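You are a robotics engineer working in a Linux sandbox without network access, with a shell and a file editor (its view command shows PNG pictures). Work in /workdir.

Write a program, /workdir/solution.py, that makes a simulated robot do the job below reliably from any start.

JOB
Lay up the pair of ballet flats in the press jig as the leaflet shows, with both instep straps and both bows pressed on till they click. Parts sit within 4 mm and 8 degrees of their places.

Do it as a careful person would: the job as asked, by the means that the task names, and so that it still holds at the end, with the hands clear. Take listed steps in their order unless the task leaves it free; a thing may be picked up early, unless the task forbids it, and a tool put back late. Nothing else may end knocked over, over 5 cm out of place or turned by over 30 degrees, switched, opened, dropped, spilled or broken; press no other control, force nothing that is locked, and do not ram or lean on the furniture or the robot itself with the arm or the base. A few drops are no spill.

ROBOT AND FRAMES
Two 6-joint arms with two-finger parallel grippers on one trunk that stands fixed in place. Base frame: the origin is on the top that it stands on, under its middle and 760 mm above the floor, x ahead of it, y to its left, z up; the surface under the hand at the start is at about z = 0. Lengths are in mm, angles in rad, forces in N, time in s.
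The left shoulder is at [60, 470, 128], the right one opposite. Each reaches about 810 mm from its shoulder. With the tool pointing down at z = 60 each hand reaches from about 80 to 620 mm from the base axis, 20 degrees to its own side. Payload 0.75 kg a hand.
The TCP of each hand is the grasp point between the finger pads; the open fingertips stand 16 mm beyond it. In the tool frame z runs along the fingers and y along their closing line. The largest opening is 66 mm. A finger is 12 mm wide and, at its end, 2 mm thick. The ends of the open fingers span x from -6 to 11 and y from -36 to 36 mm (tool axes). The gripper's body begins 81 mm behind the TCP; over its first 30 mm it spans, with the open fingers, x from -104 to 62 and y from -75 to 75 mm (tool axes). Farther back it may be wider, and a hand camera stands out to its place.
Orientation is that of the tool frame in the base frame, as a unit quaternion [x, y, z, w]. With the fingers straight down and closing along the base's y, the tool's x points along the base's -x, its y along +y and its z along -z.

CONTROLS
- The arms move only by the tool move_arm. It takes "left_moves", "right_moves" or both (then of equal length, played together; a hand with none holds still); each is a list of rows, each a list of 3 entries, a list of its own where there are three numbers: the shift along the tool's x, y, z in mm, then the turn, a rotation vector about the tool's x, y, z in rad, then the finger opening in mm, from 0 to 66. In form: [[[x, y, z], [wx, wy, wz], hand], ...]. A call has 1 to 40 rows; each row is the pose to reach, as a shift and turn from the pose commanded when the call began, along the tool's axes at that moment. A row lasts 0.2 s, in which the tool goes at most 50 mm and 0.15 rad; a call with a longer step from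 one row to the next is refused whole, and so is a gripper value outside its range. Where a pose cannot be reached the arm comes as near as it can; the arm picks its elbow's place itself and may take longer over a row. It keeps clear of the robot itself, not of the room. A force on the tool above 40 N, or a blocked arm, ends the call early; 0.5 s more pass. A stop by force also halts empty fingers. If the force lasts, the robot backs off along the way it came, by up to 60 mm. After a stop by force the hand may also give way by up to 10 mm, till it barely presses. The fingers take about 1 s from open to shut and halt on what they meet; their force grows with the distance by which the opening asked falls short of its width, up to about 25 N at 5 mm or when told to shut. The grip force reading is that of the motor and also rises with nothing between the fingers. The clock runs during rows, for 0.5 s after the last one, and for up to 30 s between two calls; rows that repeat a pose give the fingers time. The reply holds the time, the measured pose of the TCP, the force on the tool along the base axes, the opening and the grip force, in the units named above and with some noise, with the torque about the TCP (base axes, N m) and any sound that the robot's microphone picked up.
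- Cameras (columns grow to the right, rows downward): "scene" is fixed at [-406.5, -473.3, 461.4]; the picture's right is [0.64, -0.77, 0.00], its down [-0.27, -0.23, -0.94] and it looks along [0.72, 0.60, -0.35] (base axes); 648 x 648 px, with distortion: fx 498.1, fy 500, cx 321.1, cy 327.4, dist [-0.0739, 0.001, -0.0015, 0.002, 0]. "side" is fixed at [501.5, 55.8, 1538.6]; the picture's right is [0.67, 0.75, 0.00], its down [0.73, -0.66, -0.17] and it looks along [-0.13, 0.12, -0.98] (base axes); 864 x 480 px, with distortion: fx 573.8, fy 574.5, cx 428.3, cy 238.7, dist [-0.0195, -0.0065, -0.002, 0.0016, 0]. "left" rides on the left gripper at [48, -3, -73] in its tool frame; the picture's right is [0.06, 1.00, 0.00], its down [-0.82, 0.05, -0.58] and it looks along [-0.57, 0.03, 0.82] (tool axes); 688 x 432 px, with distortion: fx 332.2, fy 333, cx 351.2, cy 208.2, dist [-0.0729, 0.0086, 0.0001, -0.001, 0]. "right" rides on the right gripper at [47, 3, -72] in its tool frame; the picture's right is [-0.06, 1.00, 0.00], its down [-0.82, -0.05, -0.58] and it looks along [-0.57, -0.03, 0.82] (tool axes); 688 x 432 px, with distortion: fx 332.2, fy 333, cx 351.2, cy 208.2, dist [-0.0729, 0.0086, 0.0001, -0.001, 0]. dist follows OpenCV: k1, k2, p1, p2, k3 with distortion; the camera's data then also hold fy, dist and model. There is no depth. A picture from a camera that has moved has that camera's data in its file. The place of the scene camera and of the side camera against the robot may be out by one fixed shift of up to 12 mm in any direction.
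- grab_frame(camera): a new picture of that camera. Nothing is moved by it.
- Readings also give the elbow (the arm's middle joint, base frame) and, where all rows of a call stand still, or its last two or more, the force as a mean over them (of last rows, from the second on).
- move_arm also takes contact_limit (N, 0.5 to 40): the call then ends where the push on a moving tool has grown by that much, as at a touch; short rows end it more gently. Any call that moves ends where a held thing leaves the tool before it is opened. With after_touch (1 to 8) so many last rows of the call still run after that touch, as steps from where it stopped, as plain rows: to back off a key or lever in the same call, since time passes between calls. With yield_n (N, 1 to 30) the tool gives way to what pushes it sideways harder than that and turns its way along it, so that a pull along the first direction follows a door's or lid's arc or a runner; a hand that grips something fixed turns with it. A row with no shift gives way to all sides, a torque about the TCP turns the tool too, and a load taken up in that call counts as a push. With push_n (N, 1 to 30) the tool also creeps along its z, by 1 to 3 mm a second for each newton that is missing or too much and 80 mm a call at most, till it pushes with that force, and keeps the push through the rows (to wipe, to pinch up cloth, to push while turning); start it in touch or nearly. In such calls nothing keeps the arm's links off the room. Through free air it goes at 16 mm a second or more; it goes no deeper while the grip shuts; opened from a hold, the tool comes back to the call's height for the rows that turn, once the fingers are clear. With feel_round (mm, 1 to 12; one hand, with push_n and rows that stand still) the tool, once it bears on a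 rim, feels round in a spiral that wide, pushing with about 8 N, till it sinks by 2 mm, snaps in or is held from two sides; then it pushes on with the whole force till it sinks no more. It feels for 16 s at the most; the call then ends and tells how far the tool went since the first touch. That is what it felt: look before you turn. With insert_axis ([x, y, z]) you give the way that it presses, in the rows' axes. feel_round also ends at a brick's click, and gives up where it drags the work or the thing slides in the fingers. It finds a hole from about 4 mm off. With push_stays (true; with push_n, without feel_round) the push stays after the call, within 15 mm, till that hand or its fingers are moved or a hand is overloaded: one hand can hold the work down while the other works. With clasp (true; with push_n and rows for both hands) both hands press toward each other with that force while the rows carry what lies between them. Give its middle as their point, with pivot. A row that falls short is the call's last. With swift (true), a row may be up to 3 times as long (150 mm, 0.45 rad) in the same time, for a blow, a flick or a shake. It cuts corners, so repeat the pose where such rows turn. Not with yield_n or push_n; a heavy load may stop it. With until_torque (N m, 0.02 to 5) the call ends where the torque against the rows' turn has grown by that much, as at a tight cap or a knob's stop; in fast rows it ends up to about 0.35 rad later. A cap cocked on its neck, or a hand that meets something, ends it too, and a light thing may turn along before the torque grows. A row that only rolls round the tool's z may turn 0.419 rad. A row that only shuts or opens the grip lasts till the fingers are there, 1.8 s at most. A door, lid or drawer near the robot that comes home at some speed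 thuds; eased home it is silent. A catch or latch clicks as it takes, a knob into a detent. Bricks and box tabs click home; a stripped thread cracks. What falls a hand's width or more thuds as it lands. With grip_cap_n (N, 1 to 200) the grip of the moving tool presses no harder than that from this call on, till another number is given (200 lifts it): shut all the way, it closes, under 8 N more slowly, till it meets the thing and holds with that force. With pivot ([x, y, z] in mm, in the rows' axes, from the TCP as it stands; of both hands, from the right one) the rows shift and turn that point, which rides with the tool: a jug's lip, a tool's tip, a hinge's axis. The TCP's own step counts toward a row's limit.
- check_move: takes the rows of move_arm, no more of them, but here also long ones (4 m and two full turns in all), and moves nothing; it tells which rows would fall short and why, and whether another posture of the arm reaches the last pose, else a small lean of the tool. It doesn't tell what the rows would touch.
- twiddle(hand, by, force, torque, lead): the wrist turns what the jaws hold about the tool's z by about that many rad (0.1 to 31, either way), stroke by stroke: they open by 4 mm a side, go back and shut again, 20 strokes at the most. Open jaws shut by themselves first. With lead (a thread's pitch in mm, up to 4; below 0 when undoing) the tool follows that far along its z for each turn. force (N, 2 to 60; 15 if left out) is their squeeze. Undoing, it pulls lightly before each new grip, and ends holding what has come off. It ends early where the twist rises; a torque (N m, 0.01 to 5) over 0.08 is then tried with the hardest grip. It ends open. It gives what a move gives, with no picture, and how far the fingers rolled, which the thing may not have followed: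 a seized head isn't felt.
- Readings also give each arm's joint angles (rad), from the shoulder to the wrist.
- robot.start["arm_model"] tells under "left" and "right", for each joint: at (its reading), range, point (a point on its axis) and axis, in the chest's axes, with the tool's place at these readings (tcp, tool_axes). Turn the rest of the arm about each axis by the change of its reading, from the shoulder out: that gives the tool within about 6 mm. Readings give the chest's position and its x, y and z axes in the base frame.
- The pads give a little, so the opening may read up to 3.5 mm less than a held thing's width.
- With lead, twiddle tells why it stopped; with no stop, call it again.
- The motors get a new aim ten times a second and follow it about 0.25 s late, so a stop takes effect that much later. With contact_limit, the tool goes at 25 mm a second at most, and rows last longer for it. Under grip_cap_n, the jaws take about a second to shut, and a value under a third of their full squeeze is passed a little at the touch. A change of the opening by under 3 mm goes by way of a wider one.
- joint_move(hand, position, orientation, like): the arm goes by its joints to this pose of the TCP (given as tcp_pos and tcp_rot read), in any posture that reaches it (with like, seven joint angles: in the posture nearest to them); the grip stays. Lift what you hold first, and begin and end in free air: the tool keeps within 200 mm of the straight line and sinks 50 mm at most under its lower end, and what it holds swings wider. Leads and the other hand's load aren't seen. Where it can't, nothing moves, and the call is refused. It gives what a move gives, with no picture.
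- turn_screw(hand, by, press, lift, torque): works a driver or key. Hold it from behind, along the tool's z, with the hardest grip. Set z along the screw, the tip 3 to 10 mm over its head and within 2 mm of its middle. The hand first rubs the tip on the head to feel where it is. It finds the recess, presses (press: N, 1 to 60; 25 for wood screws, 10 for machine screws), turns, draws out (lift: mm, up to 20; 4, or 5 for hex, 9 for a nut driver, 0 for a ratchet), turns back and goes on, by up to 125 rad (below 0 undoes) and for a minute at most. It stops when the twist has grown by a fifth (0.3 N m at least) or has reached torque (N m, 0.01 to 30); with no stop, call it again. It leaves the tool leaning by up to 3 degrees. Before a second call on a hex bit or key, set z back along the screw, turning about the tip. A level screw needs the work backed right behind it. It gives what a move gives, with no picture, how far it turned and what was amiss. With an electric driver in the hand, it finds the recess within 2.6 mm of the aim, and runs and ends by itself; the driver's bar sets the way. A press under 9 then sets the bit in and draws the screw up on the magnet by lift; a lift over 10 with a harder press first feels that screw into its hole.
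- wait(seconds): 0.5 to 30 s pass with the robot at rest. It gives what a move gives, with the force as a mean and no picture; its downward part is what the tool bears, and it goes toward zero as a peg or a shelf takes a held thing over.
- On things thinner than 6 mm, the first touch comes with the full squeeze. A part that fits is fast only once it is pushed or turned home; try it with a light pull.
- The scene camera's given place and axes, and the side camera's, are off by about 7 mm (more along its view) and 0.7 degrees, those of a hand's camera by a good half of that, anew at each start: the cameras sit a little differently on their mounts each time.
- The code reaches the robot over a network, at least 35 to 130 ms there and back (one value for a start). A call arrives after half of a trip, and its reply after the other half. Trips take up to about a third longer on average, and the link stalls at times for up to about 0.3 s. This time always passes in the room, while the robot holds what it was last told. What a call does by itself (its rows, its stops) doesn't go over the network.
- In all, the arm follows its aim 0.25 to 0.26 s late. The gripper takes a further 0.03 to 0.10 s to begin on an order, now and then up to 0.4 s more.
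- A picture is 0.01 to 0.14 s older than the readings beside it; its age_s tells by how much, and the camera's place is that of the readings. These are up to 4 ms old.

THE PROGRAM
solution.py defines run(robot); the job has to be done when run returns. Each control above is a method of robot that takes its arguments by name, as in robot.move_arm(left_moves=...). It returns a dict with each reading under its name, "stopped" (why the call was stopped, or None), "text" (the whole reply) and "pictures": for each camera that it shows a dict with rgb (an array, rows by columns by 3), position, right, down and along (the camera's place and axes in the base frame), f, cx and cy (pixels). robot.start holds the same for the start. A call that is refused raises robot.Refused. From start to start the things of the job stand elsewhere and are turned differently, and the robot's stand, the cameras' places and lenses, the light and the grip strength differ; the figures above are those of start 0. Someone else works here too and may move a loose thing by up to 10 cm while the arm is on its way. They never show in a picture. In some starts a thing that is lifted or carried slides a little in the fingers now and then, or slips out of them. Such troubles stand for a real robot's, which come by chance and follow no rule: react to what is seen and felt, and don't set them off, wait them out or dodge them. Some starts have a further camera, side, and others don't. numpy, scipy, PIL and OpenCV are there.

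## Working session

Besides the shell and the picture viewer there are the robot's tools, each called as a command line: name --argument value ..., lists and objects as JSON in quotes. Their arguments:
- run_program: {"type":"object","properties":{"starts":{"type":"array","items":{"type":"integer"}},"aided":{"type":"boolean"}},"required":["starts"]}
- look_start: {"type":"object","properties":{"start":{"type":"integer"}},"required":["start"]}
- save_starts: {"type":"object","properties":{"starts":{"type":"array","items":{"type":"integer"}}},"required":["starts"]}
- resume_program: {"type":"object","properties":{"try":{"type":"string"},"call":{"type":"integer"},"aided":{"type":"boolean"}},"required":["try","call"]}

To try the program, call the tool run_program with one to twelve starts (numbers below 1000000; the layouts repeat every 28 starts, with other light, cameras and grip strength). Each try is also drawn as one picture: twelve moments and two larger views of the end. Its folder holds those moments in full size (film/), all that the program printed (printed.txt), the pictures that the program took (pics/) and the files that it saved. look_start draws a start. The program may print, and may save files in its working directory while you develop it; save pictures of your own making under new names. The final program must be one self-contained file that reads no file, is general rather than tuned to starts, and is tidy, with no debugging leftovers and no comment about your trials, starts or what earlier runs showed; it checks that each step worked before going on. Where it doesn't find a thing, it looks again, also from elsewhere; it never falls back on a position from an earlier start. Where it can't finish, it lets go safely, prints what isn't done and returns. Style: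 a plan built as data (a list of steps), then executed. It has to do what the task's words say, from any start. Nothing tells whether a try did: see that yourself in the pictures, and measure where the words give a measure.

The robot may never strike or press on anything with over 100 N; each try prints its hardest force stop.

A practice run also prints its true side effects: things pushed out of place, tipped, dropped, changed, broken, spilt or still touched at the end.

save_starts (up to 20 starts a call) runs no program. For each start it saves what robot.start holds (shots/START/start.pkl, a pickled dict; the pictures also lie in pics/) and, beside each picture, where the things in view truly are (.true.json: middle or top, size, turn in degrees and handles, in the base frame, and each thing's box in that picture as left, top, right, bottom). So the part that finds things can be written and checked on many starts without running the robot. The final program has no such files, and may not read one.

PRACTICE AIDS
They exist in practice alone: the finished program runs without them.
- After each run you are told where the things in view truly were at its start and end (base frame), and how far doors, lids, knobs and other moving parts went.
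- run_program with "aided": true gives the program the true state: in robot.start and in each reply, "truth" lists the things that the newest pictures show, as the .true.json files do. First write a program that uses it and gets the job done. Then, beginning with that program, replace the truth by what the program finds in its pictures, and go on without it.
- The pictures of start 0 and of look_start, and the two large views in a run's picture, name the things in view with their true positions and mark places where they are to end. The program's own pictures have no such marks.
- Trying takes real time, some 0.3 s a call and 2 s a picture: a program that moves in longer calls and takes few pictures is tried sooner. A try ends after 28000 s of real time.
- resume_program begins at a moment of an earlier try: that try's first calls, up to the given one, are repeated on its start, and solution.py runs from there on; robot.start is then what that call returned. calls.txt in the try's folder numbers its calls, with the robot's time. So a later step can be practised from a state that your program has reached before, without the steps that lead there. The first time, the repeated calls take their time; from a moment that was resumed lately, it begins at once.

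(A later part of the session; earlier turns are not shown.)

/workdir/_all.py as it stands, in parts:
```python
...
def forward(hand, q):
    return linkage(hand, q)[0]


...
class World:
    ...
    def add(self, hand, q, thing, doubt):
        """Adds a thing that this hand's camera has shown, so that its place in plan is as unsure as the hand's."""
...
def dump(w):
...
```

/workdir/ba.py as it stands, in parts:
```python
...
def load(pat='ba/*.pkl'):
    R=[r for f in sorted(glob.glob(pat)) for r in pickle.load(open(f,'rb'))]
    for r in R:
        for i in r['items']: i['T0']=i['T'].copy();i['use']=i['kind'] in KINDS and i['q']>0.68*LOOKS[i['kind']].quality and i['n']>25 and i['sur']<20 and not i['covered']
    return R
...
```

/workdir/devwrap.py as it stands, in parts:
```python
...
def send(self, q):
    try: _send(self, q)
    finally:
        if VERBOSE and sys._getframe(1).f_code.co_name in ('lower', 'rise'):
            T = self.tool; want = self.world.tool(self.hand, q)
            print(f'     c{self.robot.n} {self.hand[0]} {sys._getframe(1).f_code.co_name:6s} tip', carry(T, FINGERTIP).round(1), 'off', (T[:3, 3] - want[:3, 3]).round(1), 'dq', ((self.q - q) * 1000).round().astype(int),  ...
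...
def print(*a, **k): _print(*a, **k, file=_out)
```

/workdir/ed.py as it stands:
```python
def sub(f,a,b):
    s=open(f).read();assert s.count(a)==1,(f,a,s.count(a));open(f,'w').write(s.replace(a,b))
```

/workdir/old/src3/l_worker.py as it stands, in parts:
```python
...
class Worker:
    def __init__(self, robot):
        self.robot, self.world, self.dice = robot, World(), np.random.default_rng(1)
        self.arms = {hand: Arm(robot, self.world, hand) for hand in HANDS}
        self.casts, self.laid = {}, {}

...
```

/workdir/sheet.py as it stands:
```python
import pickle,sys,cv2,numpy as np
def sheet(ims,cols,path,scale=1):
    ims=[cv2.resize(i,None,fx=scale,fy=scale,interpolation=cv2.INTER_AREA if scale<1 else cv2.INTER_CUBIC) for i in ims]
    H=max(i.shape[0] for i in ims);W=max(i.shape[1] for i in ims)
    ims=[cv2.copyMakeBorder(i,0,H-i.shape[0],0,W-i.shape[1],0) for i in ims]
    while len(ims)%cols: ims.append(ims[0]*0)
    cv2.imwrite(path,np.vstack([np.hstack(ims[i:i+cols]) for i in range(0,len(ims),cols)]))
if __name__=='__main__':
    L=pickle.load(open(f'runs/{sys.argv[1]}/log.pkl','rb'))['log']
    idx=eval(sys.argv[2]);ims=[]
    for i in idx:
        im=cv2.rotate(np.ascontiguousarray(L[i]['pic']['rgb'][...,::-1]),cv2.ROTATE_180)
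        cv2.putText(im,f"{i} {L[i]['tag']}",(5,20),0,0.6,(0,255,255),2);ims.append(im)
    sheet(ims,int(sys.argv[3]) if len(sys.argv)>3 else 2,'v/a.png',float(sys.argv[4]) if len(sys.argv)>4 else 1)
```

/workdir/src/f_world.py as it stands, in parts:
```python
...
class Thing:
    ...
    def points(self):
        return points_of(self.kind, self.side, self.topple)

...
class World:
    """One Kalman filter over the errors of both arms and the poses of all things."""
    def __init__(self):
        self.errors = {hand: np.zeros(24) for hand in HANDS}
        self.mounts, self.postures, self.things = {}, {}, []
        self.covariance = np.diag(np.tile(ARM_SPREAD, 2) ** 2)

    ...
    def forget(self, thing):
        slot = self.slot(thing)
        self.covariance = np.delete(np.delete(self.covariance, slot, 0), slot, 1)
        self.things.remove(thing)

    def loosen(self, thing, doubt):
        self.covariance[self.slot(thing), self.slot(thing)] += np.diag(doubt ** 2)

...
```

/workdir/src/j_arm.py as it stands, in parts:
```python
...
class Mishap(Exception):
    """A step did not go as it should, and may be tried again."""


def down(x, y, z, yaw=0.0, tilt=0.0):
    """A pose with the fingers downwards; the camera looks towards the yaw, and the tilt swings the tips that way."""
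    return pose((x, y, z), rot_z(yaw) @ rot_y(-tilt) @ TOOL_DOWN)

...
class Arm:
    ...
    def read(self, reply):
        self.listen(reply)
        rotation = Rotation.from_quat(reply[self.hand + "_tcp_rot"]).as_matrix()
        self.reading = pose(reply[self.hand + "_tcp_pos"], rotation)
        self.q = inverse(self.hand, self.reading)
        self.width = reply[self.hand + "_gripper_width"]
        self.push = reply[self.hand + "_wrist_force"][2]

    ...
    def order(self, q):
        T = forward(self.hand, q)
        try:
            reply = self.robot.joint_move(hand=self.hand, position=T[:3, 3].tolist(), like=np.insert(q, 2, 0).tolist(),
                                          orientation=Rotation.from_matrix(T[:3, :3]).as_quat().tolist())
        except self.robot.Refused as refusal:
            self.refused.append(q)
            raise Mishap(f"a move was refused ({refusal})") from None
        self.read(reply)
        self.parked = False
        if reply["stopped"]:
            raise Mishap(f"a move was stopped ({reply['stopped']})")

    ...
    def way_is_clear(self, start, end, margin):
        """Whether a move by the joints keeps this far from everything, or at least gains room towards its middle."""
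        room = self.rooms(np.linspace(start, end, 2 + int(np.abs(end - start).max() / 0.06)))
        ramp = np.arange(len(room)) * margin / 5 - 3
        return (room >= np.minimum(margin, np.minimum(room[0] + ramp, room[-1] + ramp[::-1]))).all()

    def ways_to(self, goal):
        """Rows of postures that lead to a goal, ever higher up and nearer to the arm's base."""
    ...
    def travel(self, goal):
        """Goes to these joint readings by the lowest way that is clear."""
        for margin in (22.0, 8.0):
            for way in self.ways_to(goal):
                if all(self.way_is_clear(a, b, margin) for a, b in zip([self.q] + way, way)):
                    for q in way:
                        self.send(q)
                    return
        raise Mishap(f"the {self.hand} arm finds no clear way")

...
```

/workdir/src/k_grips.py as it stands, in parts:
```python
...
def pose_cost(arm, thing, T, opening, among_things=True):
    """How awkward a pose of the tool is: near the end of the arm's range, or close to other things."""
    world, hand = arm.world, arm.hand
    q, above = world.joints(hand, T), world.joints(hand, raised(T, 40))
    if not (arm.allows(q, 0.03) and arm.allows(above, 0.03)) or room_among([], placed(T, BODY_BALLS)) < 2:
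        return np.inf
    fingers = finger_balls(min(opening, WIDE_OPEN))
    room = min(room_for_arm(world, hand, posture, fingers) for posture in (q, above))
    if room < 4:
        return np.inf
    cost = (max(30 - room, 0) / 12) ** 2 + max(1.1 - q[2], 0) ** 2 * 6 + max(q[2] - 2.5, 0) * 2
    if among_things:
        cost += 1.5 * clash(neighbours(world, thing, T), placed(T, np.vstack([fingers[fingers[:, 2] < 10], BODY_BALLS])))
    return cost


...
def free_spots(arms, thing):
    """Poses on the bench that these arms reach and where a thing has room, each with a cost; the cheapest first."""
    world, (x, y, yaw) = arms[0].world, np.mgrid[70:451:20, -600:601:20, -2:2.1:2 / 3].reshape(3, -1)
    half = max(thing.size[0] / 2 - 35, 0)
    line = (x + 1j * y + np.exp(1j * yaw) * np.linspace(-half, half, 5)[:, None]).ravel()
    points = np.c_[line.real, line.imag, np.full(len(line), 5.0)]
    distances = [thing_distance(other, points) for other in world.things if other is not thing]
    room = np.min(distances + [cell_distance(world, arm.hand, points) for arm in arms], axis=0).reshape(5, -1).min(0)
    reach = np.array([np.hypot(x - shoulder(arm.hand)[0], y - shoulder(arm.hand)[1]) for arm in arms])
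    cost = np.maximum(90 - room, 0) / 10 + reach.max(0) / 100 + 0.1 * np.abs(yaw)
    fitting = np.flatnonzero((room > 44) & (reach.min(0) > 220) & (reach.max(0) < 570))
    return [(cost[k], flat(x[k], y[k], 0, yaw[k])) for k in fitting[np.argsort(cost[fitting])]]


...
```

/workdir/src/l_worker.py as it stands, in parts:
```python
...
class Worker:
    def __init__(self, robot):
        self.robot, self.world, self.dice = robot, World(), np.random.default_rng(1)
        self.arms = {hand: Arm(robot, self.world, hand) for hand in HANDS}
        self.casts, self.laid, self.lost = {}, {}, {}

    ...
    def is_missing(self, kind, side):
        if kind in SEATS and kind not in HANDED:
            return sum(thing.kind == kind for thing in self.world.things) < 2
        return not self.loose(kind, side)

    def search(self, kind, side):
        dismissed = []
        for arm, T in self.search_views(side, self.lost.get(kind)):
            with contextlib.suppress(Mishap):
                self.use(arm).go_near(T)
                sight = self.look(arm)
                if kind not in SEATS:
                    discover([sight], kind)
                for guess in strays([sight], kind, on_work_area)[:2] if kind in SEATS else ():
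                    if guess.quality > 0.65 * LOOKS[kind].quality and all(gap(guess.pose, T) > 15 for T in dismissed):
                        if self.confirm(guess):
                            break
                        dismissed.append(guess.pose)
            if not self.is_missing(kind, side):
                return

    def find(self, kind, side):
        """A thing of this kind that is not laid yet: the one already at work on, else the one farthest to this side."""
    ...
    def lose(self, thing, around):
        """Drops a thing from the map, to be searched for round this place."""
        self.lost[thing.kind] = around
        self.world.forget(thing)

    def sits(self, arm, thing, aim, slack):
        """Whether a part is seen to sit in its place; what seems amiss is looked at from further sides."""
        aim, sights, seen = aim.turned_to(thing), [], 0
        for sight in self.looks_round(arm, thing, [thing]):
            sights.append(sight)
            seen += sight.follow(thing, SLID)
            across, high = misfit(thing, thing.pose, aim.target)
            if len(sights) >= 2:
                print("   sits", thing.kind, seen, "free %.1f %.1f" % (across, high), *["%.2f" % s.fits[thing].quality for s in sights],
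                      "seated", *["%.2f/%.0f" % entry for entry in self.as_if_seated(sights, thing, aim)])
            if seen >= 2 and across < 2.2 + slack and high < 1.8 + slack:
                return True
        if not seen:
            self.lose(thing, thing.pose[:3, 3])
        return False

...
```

```bash
cd /workdir; cat mk.py devwrap.py sm.py lg.sh x2.py t2.py rp.py ed.py ov.py raw.py
```

```text
# mk.py final | mk.py STEPS [RESUME] [extra file / settings]
import sys,glob,os
src=''.join(open(f).read() for f in sorted(glob.glob('/workdir/src/*.py')))
if sys.argv[1]=='final': open('/workdir/solution.py','w').write(src)
else:
    res=eval(sys.argv[2]) if len(sys.argv)>2 else None
    extra=''.join((open(a).read() if os.path.exists(a) else a)+'\n' for a in sys.argv[3:])
    open('/workdir/solution.py','w').write(src+f'\nSTEPS={int(sys.argv[1])}\nRESUME={res!r}\n'+open('/workdir/devwrap.py').read()+'\n'+extra)


# ================= dev only
import pickle, time, os, sys, traceback
np.set_printoptions(precision=2, suppress=True, linewidth=220)
NAMES = {'low heel': 'heel', 'steel shank': 'shank', 'forefoot cushion': 'cushion', 'gel heel pad': 'gel', 'instep strap': 'strap', 'white bow': 'bow'}
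class Spy:
    def __init__(s, robot):
        s.robot, s.start, s.Refused, s.log, s.n, s.truth, s.sight, s.npic = robot, robot.start, robot.Refused, [], 0, None, None, 0
        s.worker, s.step = None, None
        s.dice = np.random.default_rng(int(abs(robot.start['left_tcp_pos'][0] * 1000 + robot.start['right_tcp_pos'][1] * 10)) + globals().get('SEED', 0))
    def __getattr__(s, name):
        if name.startswith('__'): raise AttributeError(name)
        def call(**kw):
            s.flush()
            s.n += 1
            try: r = getattr(s.robot, name)(**kw)
            except s.Refused as e:
                s.log.append((name, kw, str(e))); print('   REFUSED', s.n, name, e); raise
            if r.get('truth'): s.truth = r['truth']
            if name == 'grab_frame' and 'heard' in r['text']: print('   !! heard in picture', s.n)
            c = dict(r)
            if name == 'grab_frame':
                s.npic += 1
                c['pictures'] = {k: dict(v, rgb=cv2.imencode('.jpg', v['rgb'][..., ::-1], [1, 97, cv2.IMWRITE_JPEG_SAMPLING_FACTOR, cv2.IMWRITE_JPEG_SAMPLING_FACTOR_444])[1]) for k, v in r['pictures'].items()}
            else:
                extra = [l for l in r['text'].split('\n') if not l.startswith(('left_', 'right_', 'chest', 'clock', 'left joints', 'right joints', 'truth', 'stops so far'))]
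                if extra or r['stopped']: print('   !!', s.n, name, extra or r['stopped'])
            s.log.append((name, kw, c))
            return r
        return call
    def flush(s):
        if s.sight is not None:
            S, n, tag = s.sight; s.sight = None
            print(f'   pic{n} c{s.n} {tag} ' + ' '.join(f"{t.kind}{'*' if t is S.load else ''}:{f.quality:.2f}/{f.count}/{f.surprise:.0f}/{f.jump:.0f}" for t, f in S.fits.items()))
            if DRAW: RECORDS.append(record(S, n, tag, s))
            if DRAW: cv2.imwrite(f'o{n:03d}.jpg', overlay_of(S, f'{n} {tag}'), [1, 90])
RECORDS = []
def record(S, n, tag, spy):
    items = []
    for t in S.things:
        if S.share_shown(t) > 0.02:
            f = S.fits.get(t); items.append(dict(kind=t.kind, side=t.side, topple=t.topple, T=S.expected(t), q=f.quality if f else 0, n=f.count if f else 0, held=bool(t.holder), sur=getattr(f, 'surprise', 99), covered=t.covered))
    return dict(n=n, call=spy.n, tag=tag, cast=S.cast, mount=S.world.mounts[S.hand], opening=S.opening, items=items, camera=S.camera)
def overlay_of(S, txt):
    im = np.ascontiguousarray(np.clip(S.picture.rgb[..., ::-1], 0, 255).astype(np.uint8))
    for t, f in S.fits.items():
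        if f.count:
            for u in S.picture.pixels(carry(f.pose, f.marks.points))[::2]:
                cv2.circle(im, (int(u[0] * 8), int(u[1] * 8)), 5, (0, 255, 255) if t is S.load else (0, 255, 0), -1, cv2.LINE_AA, 3)
    im = cv2.rotate(im, cv2.ROTATE_180); cv2.putText(im, txt, (5, 20), 0, 0.6, (0, 255, 255), 2); return im
DRAW = True
VERBOSE = True
_look, _send, _open = Worker.look, Arm.send, Arm.set_opening
def look(self, arm, *a, **k):
    S = _look(self, arm, *a, **k); S.load = arm.load; S.cast = self.casts[arm.hand]; S.opening = arm.width; self.robot.sight = (S, self.robot.npic, sys._getframe(1).f_code.co_name + '<' + sys._getframe(2).f_code.co_name); return S
def send(self, q):
    try: _send(self, q)
    finally:
        if VERBOSE and sys._getframe(1).f_code.co_name in ('lower', 'rise'):
            T = self.tool; want = self.world.tool(self.hand, q)
            print(f'     c{self.robot.n} {self.hand[0]} {sys._getframe(1).f_code.co_name:6s} tip', carry(T, FINGERTIP).round(1), 'off', (T[:3, 3] - want[:3, 3]).round(1), 'dq', ((self.q - q) * 1000).round().astype(int), f'F{self.push:.0f} w{self.width:.1f}')
def opening(self, w):
    T0 = self.tool; _open(self, w)
    if VERBOSE: print(f'     c{self.robot.n} open {w:.0f} -> {self.width:.1f} moved', (self.tool[:3, 3] - T0[:3, 3]).round(1), f'F{self.push:.0f}')
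_lose = Worker.lose
def lose(self, thing, around): print('   LOST', thing.kind, np.round(around)); _lose(self, thing, around)
def tell(t): return f'{t.kind}{t.side:+d} top{t.topple} {carry(t.pose, (0, 0, t.size[2] / 2)).round(1)} yaw {np.degrees(heading(t.pose)):.0f} lean {np.degrees(lean(t.pose)):.0f} q{t.quality:.2f}'
def truth_near(w, kind, p):
    c = [e for k, e in true_things(w.robot.truth) if k == kind]
    if not c or p is None: return ''
    e = min(c, key=lambda e: np.hypot(*(np.array(e['centre'][:2]) - p[:2])))
    return f"TRUE {e['centre']} {e['yaw'] + 90} tilt {e['tilt']}"
_search = Worker.search
def search(self, kind, side):
    n = self.robot.npic; had = list(self.known(kind)); t0 = time.process_time()
    try: return _search(self, kind, side)
    finally:
        self.robot.flush(); new = [t for t in self.known(kind) if t not in had]
        print('   SEARCH', kind, self.robot.npic - n, f'views cpu {time.process_time() - t0:.0f}:', *map(tell, new), truth_near(self, kind, new[0].pose[:3, 3] if new else self.lost.get(kind)))
_strays = strays
def strays(sights, kind, within):
    out = _strays(sights, kind, within)
    if out: print('     strays', len(sights), *[tell(t) + ';' for t in out[:4]])
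    return out
_relay = Worker.relay
def relay(self, thing, target): print('   RELAY', tell(thing)); _relay(self, thing, target)
_pick = Worker.pick
def pick(self, thing, hold):
    print('     hold', hold.arm.hand, f'cost {hold.cost:.1f}', np.round(hold.grip, 1), 'lean %.0f' % np.degrees(np.pi - lean(thing.pose @ hold.tool)))
    w = self; d = w.robot.dice; hold.arm.doom = None
    if d.random() < (DROPS.get(thing.kind, 0) if isinstance(DROPS, dict) else DROPS) and getattr(w.robot, 'dropped', {}).get(w.robot.step, 0) < DROPS_A_STEP: hold.arm.doom = d.choice(DROP_AT)
    _pick(self, thing, hold)
Worker.lose, Worker.search, Worker.relay, Worker.pick = lose, search, relay, pick
DROPS, DROPS_A_STEP, DROP_AT = 0, 1, ['lift', 'lift', 'way', 'way', 'over']
def drop(arm, how):
    d = arm.robot.dice; arm.doom = None
    arm.robot.dropped = dict(getattr(arm.robot, 'dropped', {})); arm.robot.dropped[arm.robot.step] = arm.robot.dropped.get(arm.robot.step, 0) + 1
    T = arm.tool @ pose(FINGERTIP) @ pose(rotation=rot_y(d.normal() * (0.25 if arm.load.size[0] < 100 else 0.06))) @ pose(-FINGERTIP)
    q = arm.within_reach(T)
    if q is not None: _send(arm, q)
    print('   DROP', arm.load.kind, how, carry(arm.tool, FINGERTIP).round())
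    _open(arm, arm.width + 6); _open(arm, 0)
    raise Mishap('dropped on purpose')
_rise, _travel, _line_up = Arm.rise, Arm.travel, Worker.line_up
def rise(self, by):
    _rise(self, by)
    if self.load and getattr(self, 'doom', None) == 'lift': drop(self, 'lift')
def travel(self, goal):
    if self.load and getattr(self, 'doom', None) == 'way':
        T0, T1 = self.tool, self.world.tool(self.hand, goal); u = self.robot.dice.uniform(0.2, 1)
        T = self.world.tool(self.hand, self.q + u * (goal - self.q)); self.doom = None
        self.go_near(raised(T, max(0, 85 - T[2, 3]))); drop(self, 'way')
    _travel(self, goal)
def line_up(self, arm, aim, from_afar):
    _line_up(self, arm, aim, from_afar)
    if getattr(arm, 'doom', None) == 'over': drop(arm, 'over')
Arm.rise, Arm.travel, Worker.line_up = rise, travel, line_up
_appr = Arm.approach
def approach(self, T, *a, **k):
    _appr(self, T, *a, **k)
    if VERBOSE: print(f'     c{self.robot.n} approach off', (self.tool[:3, 3] - T[:3, 3]).round(1), 'yaw %.1f' % (1000 * wrap(heading(self.tool) - heading(T))), 'trim', (self.trims[self.backwards, JOINTS] * 1000).round().astype(int), f'F{self.push:.0f}')
Worker.look, Arm.send, Arm.set_opening, Arm.approach = look, send, opening, approach
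def true_things(truth):
    out = []
    for t in truth or []:
        n = t['name']; k = NAMES.get(n) or n.split()[-1]
        out.append((k, t))
    return out
def show_truth(w, kind, side):
    t = w.laid.get((kind, side))
    if t is None or not w.robot.truth: return
    c = [e for k, e in true_things(w.robot.truth) if k == kind]
    if c:
        e = min(c, key=lambda e: np.hypot(*(np.array(e['centre'][:2]) - t.pose[:2, 3])))
        print('   TRUE', kind, e['centre'], 'yaw', e['yaw'], 'tilt', e.get('tilt'), e.get('foot_top_z'), 'est', t.pose[:3, 3].round(1), '%.1f %.1f' % (np.degrees(heading(t.pose)), np.degrees(lean(t.pose))))
def dump(w):
    spy = w.robot
    w.robot = None
    for a in w.arms.values(): a.robot = None
    b = {'worker': {k: v for k, v in w.__dict__.items() if k not in ('world', 'arms', 'laid')},
         'world': {k: v for k, v in w.world.__dict__.items() if k != 'things'}, 'things': [t.__dict__ for t in w.world.things],
         'laid': {k: w.world.things.index(t) for k, t in w.laid.items() if t in w.world.things},
         'arms': {h: {k: v for k, v in a.__dict__.items() if k not in ('world', 'load', 'hold')} for h, a in w.arms.items()}, 'n': spy.n, 'npic': spy.npic}
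    b = pickle.dumps(b)
    w.robot = spy
    for a in w.arms.values(): a.robot = spy
    return b
def restore(w, b):
    b = pickle.loads(b); spy = w.robot
    w.__dict__.update(b['worker']); w.world.__dict__.update(b['world']); w.world.things = []
    for d in b['things']:
        t = Thing(d['kind'], d['side'], d['pose']); t.__dict__.update(d); w.world.things.append(t)
    w.laid = {k: w.world.things[i] for k, i in b['laid'].items()}
    for h, a in w.arms.items(): a.__dict__.update(b['arms'][h]); a.robot = spy
    if not hasattr(w, 'v2'):
        for t in w.world.things:
            if t.kind == 'tray' and t.pose[1, 3] < 0 and abs(heading(t.pose)) < 1.5:
                _, sl = w.world.slot(t), np.zeros((6, len(w.world.covariance))); sl[:, w.world.slot(t)] = adjoint(flat(0, 0, 0, np.pi)); w.world.change_frame(t, t.pose @ flat(0, 0, 0, np.pi), sl, None)
    w.robot = spy; spy.n, spy.npic = b['n'], b['npic']
def run(robot):
    spy = Spy(robot)
    if RESUME: spy.start = pickle.load(open(f'/workdir/runs/{RESUME[0]}/calls.pkl', 'rb'))['start']
    w = Worker(spy); w.v2 = True; snaps = {}; t0 = time.time(); plan = PLAN[:STEPS]
    try:
        if RESUME:
            del w.v2; restore(w, pickle.load(open(f'/workdir/runs/{RESUME[0]}/snaps.pkl', 'rb'))[RESUME[1]]); plan = plan[PLAN.index(RESUME[1]):]
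            spy.log = [None] * spy.n
        else:
            w.survey()
            print('STOCK', *[f'{t.kind}({t.pose[0,3]:.0f},{t.pose[1,3]:.0f})q{t.quality:.2f}' for t in w.world.things])
        if 'experiment' in globals(): experiment(w); plan = []
        for kind, side in plan:
            spy.flush(); snaps[kind, side] = dump(w); spy.step = kind, side
            print(f'STEP {kind} {side} call {spy.n} real {time.time() - t0:.0f} cpu {time.process_time():.0f}')
            ok = do_step(w, kind, side); spy.flush(); show_truth(w, kind, side)
            if not ok:
                print('not done', kind, side)
                break
        for arm in w.arms.values(): arm.park()
        print(f'END call {spy.n} real {time.time() - t0:.0f} cpu {time.process_time():.0f}')
    except Exception:
        print(traceback.format_exc())
    finally:
        spy.flush()
        pickle.dump(snaps, open('snaps.pkl', 'wb')); pickle.dump(RECORDS, open('records.pkl', 'wb'))
        pickle.dump(dict(start=dict(spy.start, pictures={h: dict(spy.start['pictures'][h], rgb=None) for h in HANDS}), log=spy.log), open('calls.pkl', 'wb'))
_print = print
_out = open('log.txt', 'w', buffering=1)
def print(*a, **k): _print(*a, **k, file=_out)
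# sm.py run : the unusual lines of each start's log
import sys,glob,re
for d in sorted(glob.glob(f'runs/{sys.argv[1]}*')):
    print('==',d[5:]);step='';last=None;out=[]
    for l in open(d+'/log.txt'):
        l=l.rstrip().replace('np.float64','').replace('; the commanded pose is now the measured one','')
        if l.startswith('STEP'): step=' '.join(l.split()[1:3])+' c'+l.split()[4];continue
        if l.startswith('laid'):
            v=[float(x) for x in re.findall(r'-?\d+\.\d*',l)[:2]]
            if 'True' in l and v[0]<2.3 and v[1]<2: continue
        elif l.startswith(('STOCK','     c','   pic','   TRUE')) or "['heard: snap']" in l and step.startswith(('strap','bow')): continue
        out.append(f' [{step}] '+l.strip()[:int(sys.argv[2]) if len(sys.argv)>2 else 170])
    o=[l for k,l in enumerate(out) if l not in out[:k]]
    print('\n'.join(o[:22]))
# lg.sh run from-pattern lines
f=$(ls -d runs/$1* | tail -1)/log.txt
awk -v p="$2" '$0~p{f=1} f' $f | sed -e 's/look_with_load/lwl/; s/np.float64//g; s/the commanded pose is now the measured one//g' | cut -c1-${4:-190} | head -${3:-80}
_ways = ways_to_lie
WRONG = [False]
def ways_to_lie(thing, hold):
    if not WRONG[0]: return _ways(thing, hold)
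    lie = resting(thing.points, np.pi / 2)
    return [(0, lie)] if room_among([], placed(lie @ hold.tool, BODY_BALLS)) > 2.5 else [(99, np.eye(4))]
def topple(w, thing):
    arms = list(w.arms.values()); WRONG[0] = True
    thing.topple = thing.topple or 4
    hold, spot = best_relay(holds_of(arms, thing, grips_of(thing)), thing, arms); WRONG[0] = False
    w.pick(thing, hold); w.put(hold.arm, Aim(BENCH, spot, 0)); w.release(hold.arm, spot)
    k = (thing.topple + 1) % 4
    own = spot @ resting(points_of(thing.kind), thing.topple * np.pi / 2)
    new = Thing(thing.kind, 1, own @ inv(resting(points_of(thing.kind), k * np.pi / 2)), k); new.handled = True
    w.world.forget(thing); w.world.add(hold.arm.hand, hold.arm.q, new, spread(2, 1, 0.1, 0.05))
    for sight in itertools.islice(w.looks_round(hold.arm, new, [new]), 4):
        sight.follow(new, SLID); w.robot.flush(); print('   TOPPLED', tell(new), truth_near(w, new.kind, new.pose[:3, 3]))
    return new
def experiment(w):
    for kind, turns in (('bow', 2), ('strap', 1), ('heel', 1)):
        print('STEP', kind, 1, 'call', w.robot.n)
        try:
            thing = w.find(kind, 1)
            for _ in range(turns): thing = topple(w, thing)
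            w.lose(thing, thing.pose[:3, 3])
            for _ in range(4):
                thing = w.find(kind, 1)
                if not thing.topple: break
                w.relay(thing, flat(320, 150, 30))
        except Mishap as m:
            print('MISHAP', m); w.recover()
from rp import *
for run in sorted(glob.glob('runs/01[34]_*')):
    C=pickle.load(open(run+'/calls.pkl','rb'));last=C['start'];seen=set();big=[]
    for i,e in enumerate(C['log']):
        if e is None: continue
        nm,kw,r=e
        if nm=='joint_move':
            h=kw['hand'];q0=np.delete(last[h+'_joint angles'],2);c=np.delete(kw['like'],2)
            P=np.array([forward(h,q)[:3,3] for q in np.linspace(q0,c,21)]);dev=rod_distance(P,P[0],P[-1]+1e-6,0).max();sink=min(P[0,2],P[-1,2])-P[:,2].min()
            if isinstance(r,str):
                k=tuple(c.round(1))
                if k not in seen: seen.add(k);print(run[-2:],i+1,h,q0,c,P[0].round(),P[-1].round(),'dev %.0f sink %.0f'%(dev,sink))
            else: big.append((round(dev),round(sink),np.abs(c-q0).max().round(2)))
        if not isinstance(r,str) and 'left_tcp_pos' in r: last=r
    print(run,'ok max',np.max(big,0))
# offline replay of a dev run
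import glob,pickle,sys,time,os,builtins
_src=''.join(open(f).read() for f in sorted(glob.glob('/workdir/src/*.py')))
_dev=open('/workdir/devwrap.py').read().split('_print = print')[0]
open('/workdir/_all.py','w').write(_src+'\n'+_dev)
exec(compile(_src+'\n'+_dev,'/workdir/_all.py','exec'))
from sheet import sheet
DRAW=False;VERBOSE=False
def rundir(name): return sorted(glob.glob(f'/workdir/runs/{name}*'))[-1]
def decode(r):
    r=dict(r)
    if r.get('pictures'): r['pictures']={k:dict(v,rgb=np.ascontiguousarray(cv2.imdecode(v['rgb'],1)[...,::-1])) for k,v in r['pictures'].items()}
    return r
class Done(BaseException): pass
class Fake:
    class Refused(Exception): pass
    def __init__(s,C,n=0): s.start=C['start'];s.log=C['log'];s.i=n
    def __getattr__(s,name):
        if name.startswith('__'): raise AttributeError(name)
        def call(**kw):
            if s.i>=len(s.log): raise Done
            if s.log[s.i][0]!=name:
                if name=='grab_frame':
                    while s.log[s.i][0]!=name: s.i+=1
                else: return s.last
            nm,k,r=s.log[s.i];s.i+=1
            if isinstance(r,str): raise s.Refused(r)
            if name!='grab_frame': s.last=r
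            return decode(r)
        return call
def state(name,step):
    d=rundir(name);C=pickle.load(open(d+'/calls.pkl','rb'));S=pickle.load(open(d+'/snaps.pkl','rb'))
    f=Fake(C);spy=Spy(f);w=Worker(spy);restore(w,S[step]);f.i=spy.n;return w,C
def sights_of(w,C,calls=None):
    """all pictures of a run as sights: {picture number: (sight, call index, truth)}"""
    out={};n=0;last=C['start']
    for i,e in enumerate(C['log']):
        if e is None: continue
        nm,kw,r=e
        if isinstance(r,str): continue
        if nm=='grab_frame':
            n+=1
            if calls is None or n in calls:
                h=kw['camera'];S=w.sight_of(w.arms[h],Picture(decode(r)['pictures'][h],w.casts[h]),last[h+'_gripper_width']);S.truth=r.get('truth');S.call=i+1;out[n]=S
        else: last=r
    return out
def zoom(S,things,box,k=4,wire=False,rot=True):
    x0,y0,x1,y1=box;W,H=S.picture.size
    im=np.clip(S.picture.rgb[...,::-1],0,255).astype(np.uint8)[::-1,::-1][y0:y1,x0:x1]
    im=cv2.resize(((im/255.)**.7*255).astype(np.uint8),None,fx=k,fy=k,interpolation=cv2.INTER_CUBIC)
    def px(p): return ((np.array([W-1,H-1])-S.picture.pixels(p)-[x0,y0])+.5)*k-.5
    for t in things:
        T=S.expected(t)
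        m=Marks.in_sight(S.picture,t.meshes,T,S.others(t),most=600)
        for u in px(carry(T,m.points)): cv2.circle(im,(int(u[0]*8),int(u[1]*8)),9,(0,255,0),-1,cv2.LINE_AA,3)
    return im
def sub(f,a,b):
    s=open(f).read();assert s.count(a)==1,(f,a,s.count(a));open(f,'w').write(s.replace(a,b))
import sys,cv2,glob
from sheet import sheet
run=glob.glob('runs/'+sys.argv[1]+'*')[-1];idx=eval(sys.argv[2]);cols=int(sys.argv[3]) if len(sys.argv)>3 else 2;sc=float(sys.argv[4]) if len(sys.argv)>4 else 1
crop=eval(sys.argv[5]) if len(sys.argv)>5 else None
ims=[cv2.imread(f'{run}/o{i:03d}.jpg') for i in idx];ims=[i for i in ims if i is not None]
if crop: ims=[i[crop[1]:crop[3],crop[0]:crop[2]] for i in ims]
sheet(ims,cols,'v/a.png',sc)
# raw.py run "[(pic,(x0,y0,x1,y1)),...]" cols k
import sys,pickle,glob,cv2,numpy as np
from sheet import sheet
def pics(run):
    C=pickle.load(open(sorted(glob.glob('runs/'+run+'*'))[-1]+'/calls.pkl','rb'));out={};n=0
    for e in C['log']:
        if e and e[0]=='grab_frame' and not isinstance(e[2],str): n+=1;out[n]=list(e[2]['pictures'].values())[0]['rgb']
    return out
if __name__=='__main__':
    ims=[];cache={}
    for run,n,b in eval(sys.argv[1]):
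        if run not in cache: cache[run]=pics(run)
        im=cv2.imdecode(cache[run][n],1)[::-1,::-1]
        if b: im=im[b[1]:b[3],b[0]:b[2]]
        k=float(sys.argv[3])/im.shape[1]
        im=cv2.resize(((im/255.)**.65*255).astype(np.uint8),None,fx=k,fy=k,interpolation=cv2.INTER_CUBIC);cv2.putText(im,f'{run[-2:]}:{n}',(5,20),0,.6,(0,255,255),2);ims.append(im)
    H=max(i.shape[0] for i in ims);ims=[np.pad(i,((0,H-i.shape[0]),(0,0),(0,0))) for i in ims]
    sheet(ims,int(sys.argv[2]),'v/a.png',1)
```

```bash
cd /workdir; ls runs/019_start41; cut -c1-260 runs/019_start41/printed.txt | head -120
```

```text
calls.pkl
calls.txt
film
film.png
log.txt
o021.jpg
o022.jpg
o023.jpg
o024.jpg
o025.jpg
o026.jpg
o027.jpg
o028.jpg
o029.jpg
o030.jpg
o031.jpg
o032.jpg
o033.jpg
o034.jpg
o035.jpg
o036.jpg
o037.jpg
o038.jpg
o039.jpg
o040.jpg
o041.jpg
o042.jpg
o043.jpg
o044.jpg
o045.jpg
o046.jpg
o047.jpg
o048.jpg
o049.jpg
o050.jpg
o051.jpg
o052.jpg
o053.jpg
o054.jpg
o055.jpg
o056.jpg
o057.jpg
o058.jpg
o059.jpg
o060.jpg
o061.jpg
o062.jpg
o063.jpg
o064.jpg
o065.jpg
o066.jpg
o067.jpg
o068.jpg
o069.jpg
o070.jpg
o071.jpg
o072.jpg
o073.jpg
pics
printed.txt
records.pkl
snaps.pkl
solution.py
```

```bash
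cd /workdir; grep -n "REFUSED\|MISHAP\|!!" runs/019_start41/log.txt | cut -c1-300; sed -i "s#runs/01\[34\]_\*#runs/'+sys.argv[1]+'_*#" t2.py; sed -i "s/last=C\['start'\];seen/last=C['start'];seen/" t2.py; python3 t2.py 019
```

```text
100:   REFUSED 188 joint_move it found no way there; nothing moved
101:MISHAP a move was refused (it found no way there; nothing moved)
155:   REFUSED 258 joint_move it found no way there; nothing moved
156:MISHAP a move was refused (it found no way there; nothing moved)
178:   !! 294 joint_move ['stopped (left hand): the force on the tool passed its limit at 47 N (the readings are from after the stop); the commanded pose is now the measured one']
180:MISHAP a move was stopped (stopped (left hand): the force on the tool passed its limit at 47 N (the readings are from after the stop); the commanded pose is now the measured one)
184:   !! 302 joint_move ['stopped (left hand): the force on the tool passed its limit at 45 N (the readings are from after the stop); the commanded pose is now the measured one']
189:   !! 310 joint_move ['stopped (left hand): the force on the tool passed its limit at 54 N (the readings are from after the stop); the commanded pose is now the measured one']
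41 188 left [-0.54  0.09  2.29  1.29  0.45  1.4 ] [-0.59  0.02  2.51  2.15  0.6  -2.54] [446. 604.  58.] [430. 605.  82.] dev 11 sink 0
41 258 left [0.61 0.24 2.01 0.35 1.45 0.5 ] [-0.57 -0.    2.48  2.01  0.51 -2.39] [237. 263.  57.] [430. 604.  81.] dev 122 sink 0
runs/019_start41 ok max [124.    24.     3.93]
```

```bash
cd /workdir; cat > t15.py <<'E'
from rp import *
ok=[];bad=[]
for run in sorted(glob.glob('runs/0*')):
    if not os.path.exists(run+'/calls.pkl'): continue
    try: C=pickle.load(open(run+'/calls.pkl','rb'))
    except Exception as e: continue
    if not isinstance(C,dict) or 'log' not in C: continue
    last=C['start']
    for i,e in enumerate(C['log']):
        if e is None: continue
        nm,kw,r=e
        if nm=='joint_move':
            h=kw['hand'];q0=np.delete(last[h+'_joint angles'],2);c=np.delete(kw['like'],2)
            (bad if isinstance(r,str) else ok).append((run[5:],i+1,h,q0,c,r if isinstance(r,str) else np.delete(r[h+'_joint angles'],2)))
        if not isinstance(r,str) and 'left_tcp_pos' in r: last=r
pickle.dump((ok,bad),open('moves.pkl','wb'))
seen=set()
for b in bad:
    k=tuple(b[4].round(1))
    if k not in seen: seen.add(k);print(b[0],b[1],b[2],b[3],b[4],forward(b[2],b[4])[:3,3].round(),b[5][:30])
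Q=np.array([o[4] for o in ok]);print(len(Q),Q.min(0),Q.max(0))
seen=set()
for o in ok:
    k=tuple((o[4]*2).round(0))
    if abs(o[4][3])>1.1 and k not in seen: seen.add(k);print('ok',o[0],o[1],o[2],o[3],o[4],forward(o[2],o[4])[:3,3].round())
print(pickle.load(open('runs/014_start41/calls.pkl','rb'))['start']['arm_model']['left'])
E
python3 t15.py
```

```text
011_start34 83 left [ 1.19  0.67  0.79 -0.05  1.74  0.01] [ 1.76  0.44  1.12 -0.05  1.62  0.02] [-20.   2. 175.] it found no way there; nothing
011_start34 115 right [ 0.04 -0.5   1.81 -0.04  1.83  0.  ] [ 1.76  0.44  1.12 -0.04  1.6  -0.02] [-21.   1. 179.] it found no way there; nothing
013_start32 663 left [ 1.1   0.7   0.73  0.02  1.78 -0.04] [ 1.74  0.42  1.13  0.01  1.65 -0.04] [-19.  12. 182.] it found no way there; nothing
013_start32 695 right [-0.02 -0.48  1.8   0.02  1.87  0.03] [1.74 0.39 1.17 0.03 1.62 0.04] [-21. -16. 184.] it found no way there; nothing
013_start32 716 left [ 1.03  0.55  0.99  0.02  1.69 -0.04] [ 1.73  0.44  1.11  0.01  1.66 -0.05] [-18.   9. 182.] it found no way there; nothing
014_start42 54 left [ 1.43 -0.51  2.65 -0.01  0.96 -1.99] [ 1.41 -0.44  2.69 -0.04  0.85 -1.97] [ 92. 305.  36.] it found no way there; nothing
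014_start44 246 right [-0.02 -0.5   1.79  0.05  1.78  0.02] [ 0.02 -0.61  2.58  0.08  1.38  0.13] [ 173. -453.   97.] it found no way there; nothing
019_start41 188 left [-0.54  0.09  2.29  1.29  0.45  1.4 ] [-0.59  0.02  2.51  2.15  0.6  -2.54] [430. 605.  82.] it found no way there; nothing
019_start41 258 left [0.61 0.24 2.01 0.35 1.45 0.5 ] [-0.57 -0.    2.48  2.01  0.51 -2.39] [430. 604.  81.] it found no way there; nothing
5801 [-1.84 -0.78  0.43 -1.29  0.3  -2.96] [2.3  1.03 2.69 2.37 2.17 2.97]
ok 016_start41 132 left [-1.08  0.39  1.85  0.87  1.81  0.72] [-1.12  0.4   1.8   1.12  2.11  0.83] [324. 660. 205.]
ok 017_start41 141 left [-1.18  0.51  1.88  0.98  1.81 -2.5 ] [-1.19  0.42  1.85  1.14  2.03 -2.38] [319. 680. 184.]
ok 019_start41 93 left [ 1.54 -0.25  2.55 -1.01  1.11  2.2 ] [ 1.55 -0.09  2.61 -1.13  1.01  2.42] [218. 263.  59.]
ok 019_start41 103 left [ 1.5  -0.02  2.62 -1.2   0.95  2.48] [ 1.51  0.08  2.63 -1.29  0.92  2.63] [225. 263.  19.]
ok 019_start41 148 left [0.6  0.17 1.93 0.33 1.59 0.54] [-0.57  0.    2.48  2.03  0.51 -2.41] [431. 604.  79.]
ok 019_start41 151 left [-0.55  0.1   2.44  2.16  0.5  -2.55] [-0.53  0.17  2.46  2.29  0.57 -2.69] [446. 603.  38.]
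ok 019_start41 163 left [-0.53  0.18  2.46  2.29  0.56 -2.69] [-0.53  0.23  2.47  2.37  0.6  -2.78] [446. 602.  22.]
ok 019_start41 177 left [-0.37  0.31  1.67  0.    1.17 -1.72] [-0.52  0.03  2.24  1.12  0.46  1.6 ] [456. 604.  87.]
ok 019_start41 179 left [-0.52  0.05  2.24  1.11  0.46  1.61] [-0.55  0.09  2.29  1.28  0.44  1.39] [444. 610.  59.]
ok 019_start41 180 left [-0.55  0.09  2.29  1.29  0.45  1.38] [-0.54  0.14  2.31  1.43  0.43  1.24] [445. 604.  38.]
{'at': [0.90809, 0.31678, 0.0, 1.03289, -0.00035, 1.80799, 0.90216], 'range': [[-3.05433, 3.05433], [-1.81514, 1.22173], [0.0, 0.0], [0.03491, 3.10669], [-3.05433, 3.05433], [-1.8326, 2.19911], [-3.05433, 3.05433]], 'point': [[60.0, 470.0, -48.0], [60.0, 470.0, 0.0], [60.0, 470.0, 0.0], [152.3, 351.7, 266.6], [272.3, 197.9, 310.5], [332.3, 121.0, 332.4], [331.3, 122.3, 227.7]], 'axis': [[0.0, 0.0, -1.0], [0.7884, 0.6152, 0.0], [0.0, 0.0, 0.0], [0.7884, 0.6152, 0.0], [-0.6002, 0.7692, -0.2195], [0.7883, 0.6152, 0.0004], [0.0095, -0.0128, 0.9999]], 'slides': [False, False, False, False, False, False, False], 'tcp': [330.5, 123.5, 132.7], 'tool_axes': [[-0.9999, 0.005, 0.0088], [0.0051, 0.9999, 0.0127], [-0.0087, 0.0128, -0.9999]]}
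```

```bash
cd /workdir; cp -r src old/src5; cat > e.py <<'E'
from ed import sub
f='src/j_arm.py'
sub(f,'''    """A step did not go as it should, and may be tried again."""
''','''    """A step did not go as it should, and may be tried again."""


class Refusal(Mishap):
    """The robot has refused a move."""
''')
sub(f,'''            raise Mishap(f"a move was refused ({refusal})") from None
        self.read(reply)
        self.parked = False
''','''            raise Refusal(f"a move was refused ({refusal})") from None
        self.read(reply)
        self.parked, self.refused = False, [other for other in self.refused if np.abs(q - other).max() > 0.08]
''')
sub(f,'''        for margin in (22.0, 8.0):
            for way in self.ways_to(goal):
                if all(self.way_is_clear(a, b, margin) for a, b in zip([self.q] + way, way)):
                    for q in way:
                        self.send(q)
                    return
        raise''','''        ways = (way for margin in (22.0, 8.0) for way in self.ways_to(goal)
                if all(self.way_is_clear(a, b, margin) for a, b in zip([self.q] + way, way)))
        for way in itertools.islice(ways, 6):
            with contextlib.suppress(Refusal):
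                for q in way:
                    self.send(q)
                return
        raise''')
f='src/k_grips.py'
sub(f,'''max(q[2] - 2.5, 0) * 2
''','''max(q[2] - 2.5, 0) * 2
    cost += max(abs(q[3]) - 1.2, 0) * 3 + max(0.7 - q[4], 0) * 6
''')
sub(f,'''    room = np.min(distances + [cell_distance''','''    distances += [np.linalg.norm(points[:, :2] - around[:2], axis=1) - 70 for around in world.lost.values()]
    room = np.min(distances + [cell_distance''')
f='src/f_world.py'
sub(f,'''        self.mounts, self.postures, self.things = {}, {}, []
''','''        self.mounts, self.postures, self.things, self.lost = {}, {}, [], {}
''')
sub(f,'''    def loosen(self, thing, doubt):''','''    def lose(self, thing, around):
        """Drops a thing from the map, to be searched for round this place."""
        self.lost[thing.kind] = around
        self.forget(thing)

    def loosen(self, thing, doubt):''')
f='src/l_worker.py'
sub(f,'self.casts, self.laid, self.lost = {}, {}, {}','self.casts, self.laid = {}, {}')
sub(f,'self.lost.get(kind)','self.world.lost.get(kind)')
sub(f,'''            if not self.is_missing(kind, side):
                return
''','''            if not self.is_missing(kind, side):
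                self.world.lost.pop(kind, None)
                return
''')
sub(f,'''    def lose(self, thing, around):
        """Drops a thing from the map, to be searched for round this place."""
        self.lost[thing.kind] = around
        self.world.forget(thing)

''','')
s=open(f).read().replace('self.lose(','self.world.lose(');open(f,'w').write(s)
f='devwrap.py'
sub(f,'_lose = Worker.lose','_lose = World.lose')
sub(f,'Worker.lose, Worker.search','World.lose, Worker.search')
sub(f,'self.lost.get(kind)','self.world.lost.get(kind)')
s=open('x2.py').read().replace('w.lose(','w.world.lose(');open('x2.py','w').write(s)
E
python3 e.py; cat > sm.py <<'E'
# sm.py run [width] [most] : the unusual lines of each start's log
import sys,glob,re
W=int(sys.argv[2]) if len(sys.argv)>2 else 170;M=int(sys.argv[3]) if len(sys.argv)>3 else 22
for d in sorted(glob.glob(f'runs/{sys.argv[1]}*')):
    print('==',d[5:]);step='';out=[];sit=None
    for l in open(d+'/log.txt'):
        l=l.rstrip().replace('np.float64','').replace('; the commanded pose is now the measured one','').replace(' (the readings are from after the stop)','')
        if l.startswith('STEP'): step=' '.join(l.split()[1:3])+' c'+l.split()[4];continue
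        if l.startswith('   sits'):
            p=l.split()
            if int(p[2])>=2 and float(p[4])<2.2 and float(p[5])<1.8: continue
        elif l.startswith('     hold'):
            if float(l.split()[3])<6: continue
        elif l.startswith(('STOCK','     c','   pic','   TRUE','     strays')) or "['heard: snap']" in l and step.startswith(('strap','bow')): continue
        out.append(f' [{step}] '+l.strip()[:W])
    o=[l for k,l in enumerate(out) if l not in out[:k]]
    print('\n'.join(o[:M]))
E
python3 mk.py 18; python3 -c "import ast;ast.parse(open('solution.py').read())"
```

```text
(no output)
```

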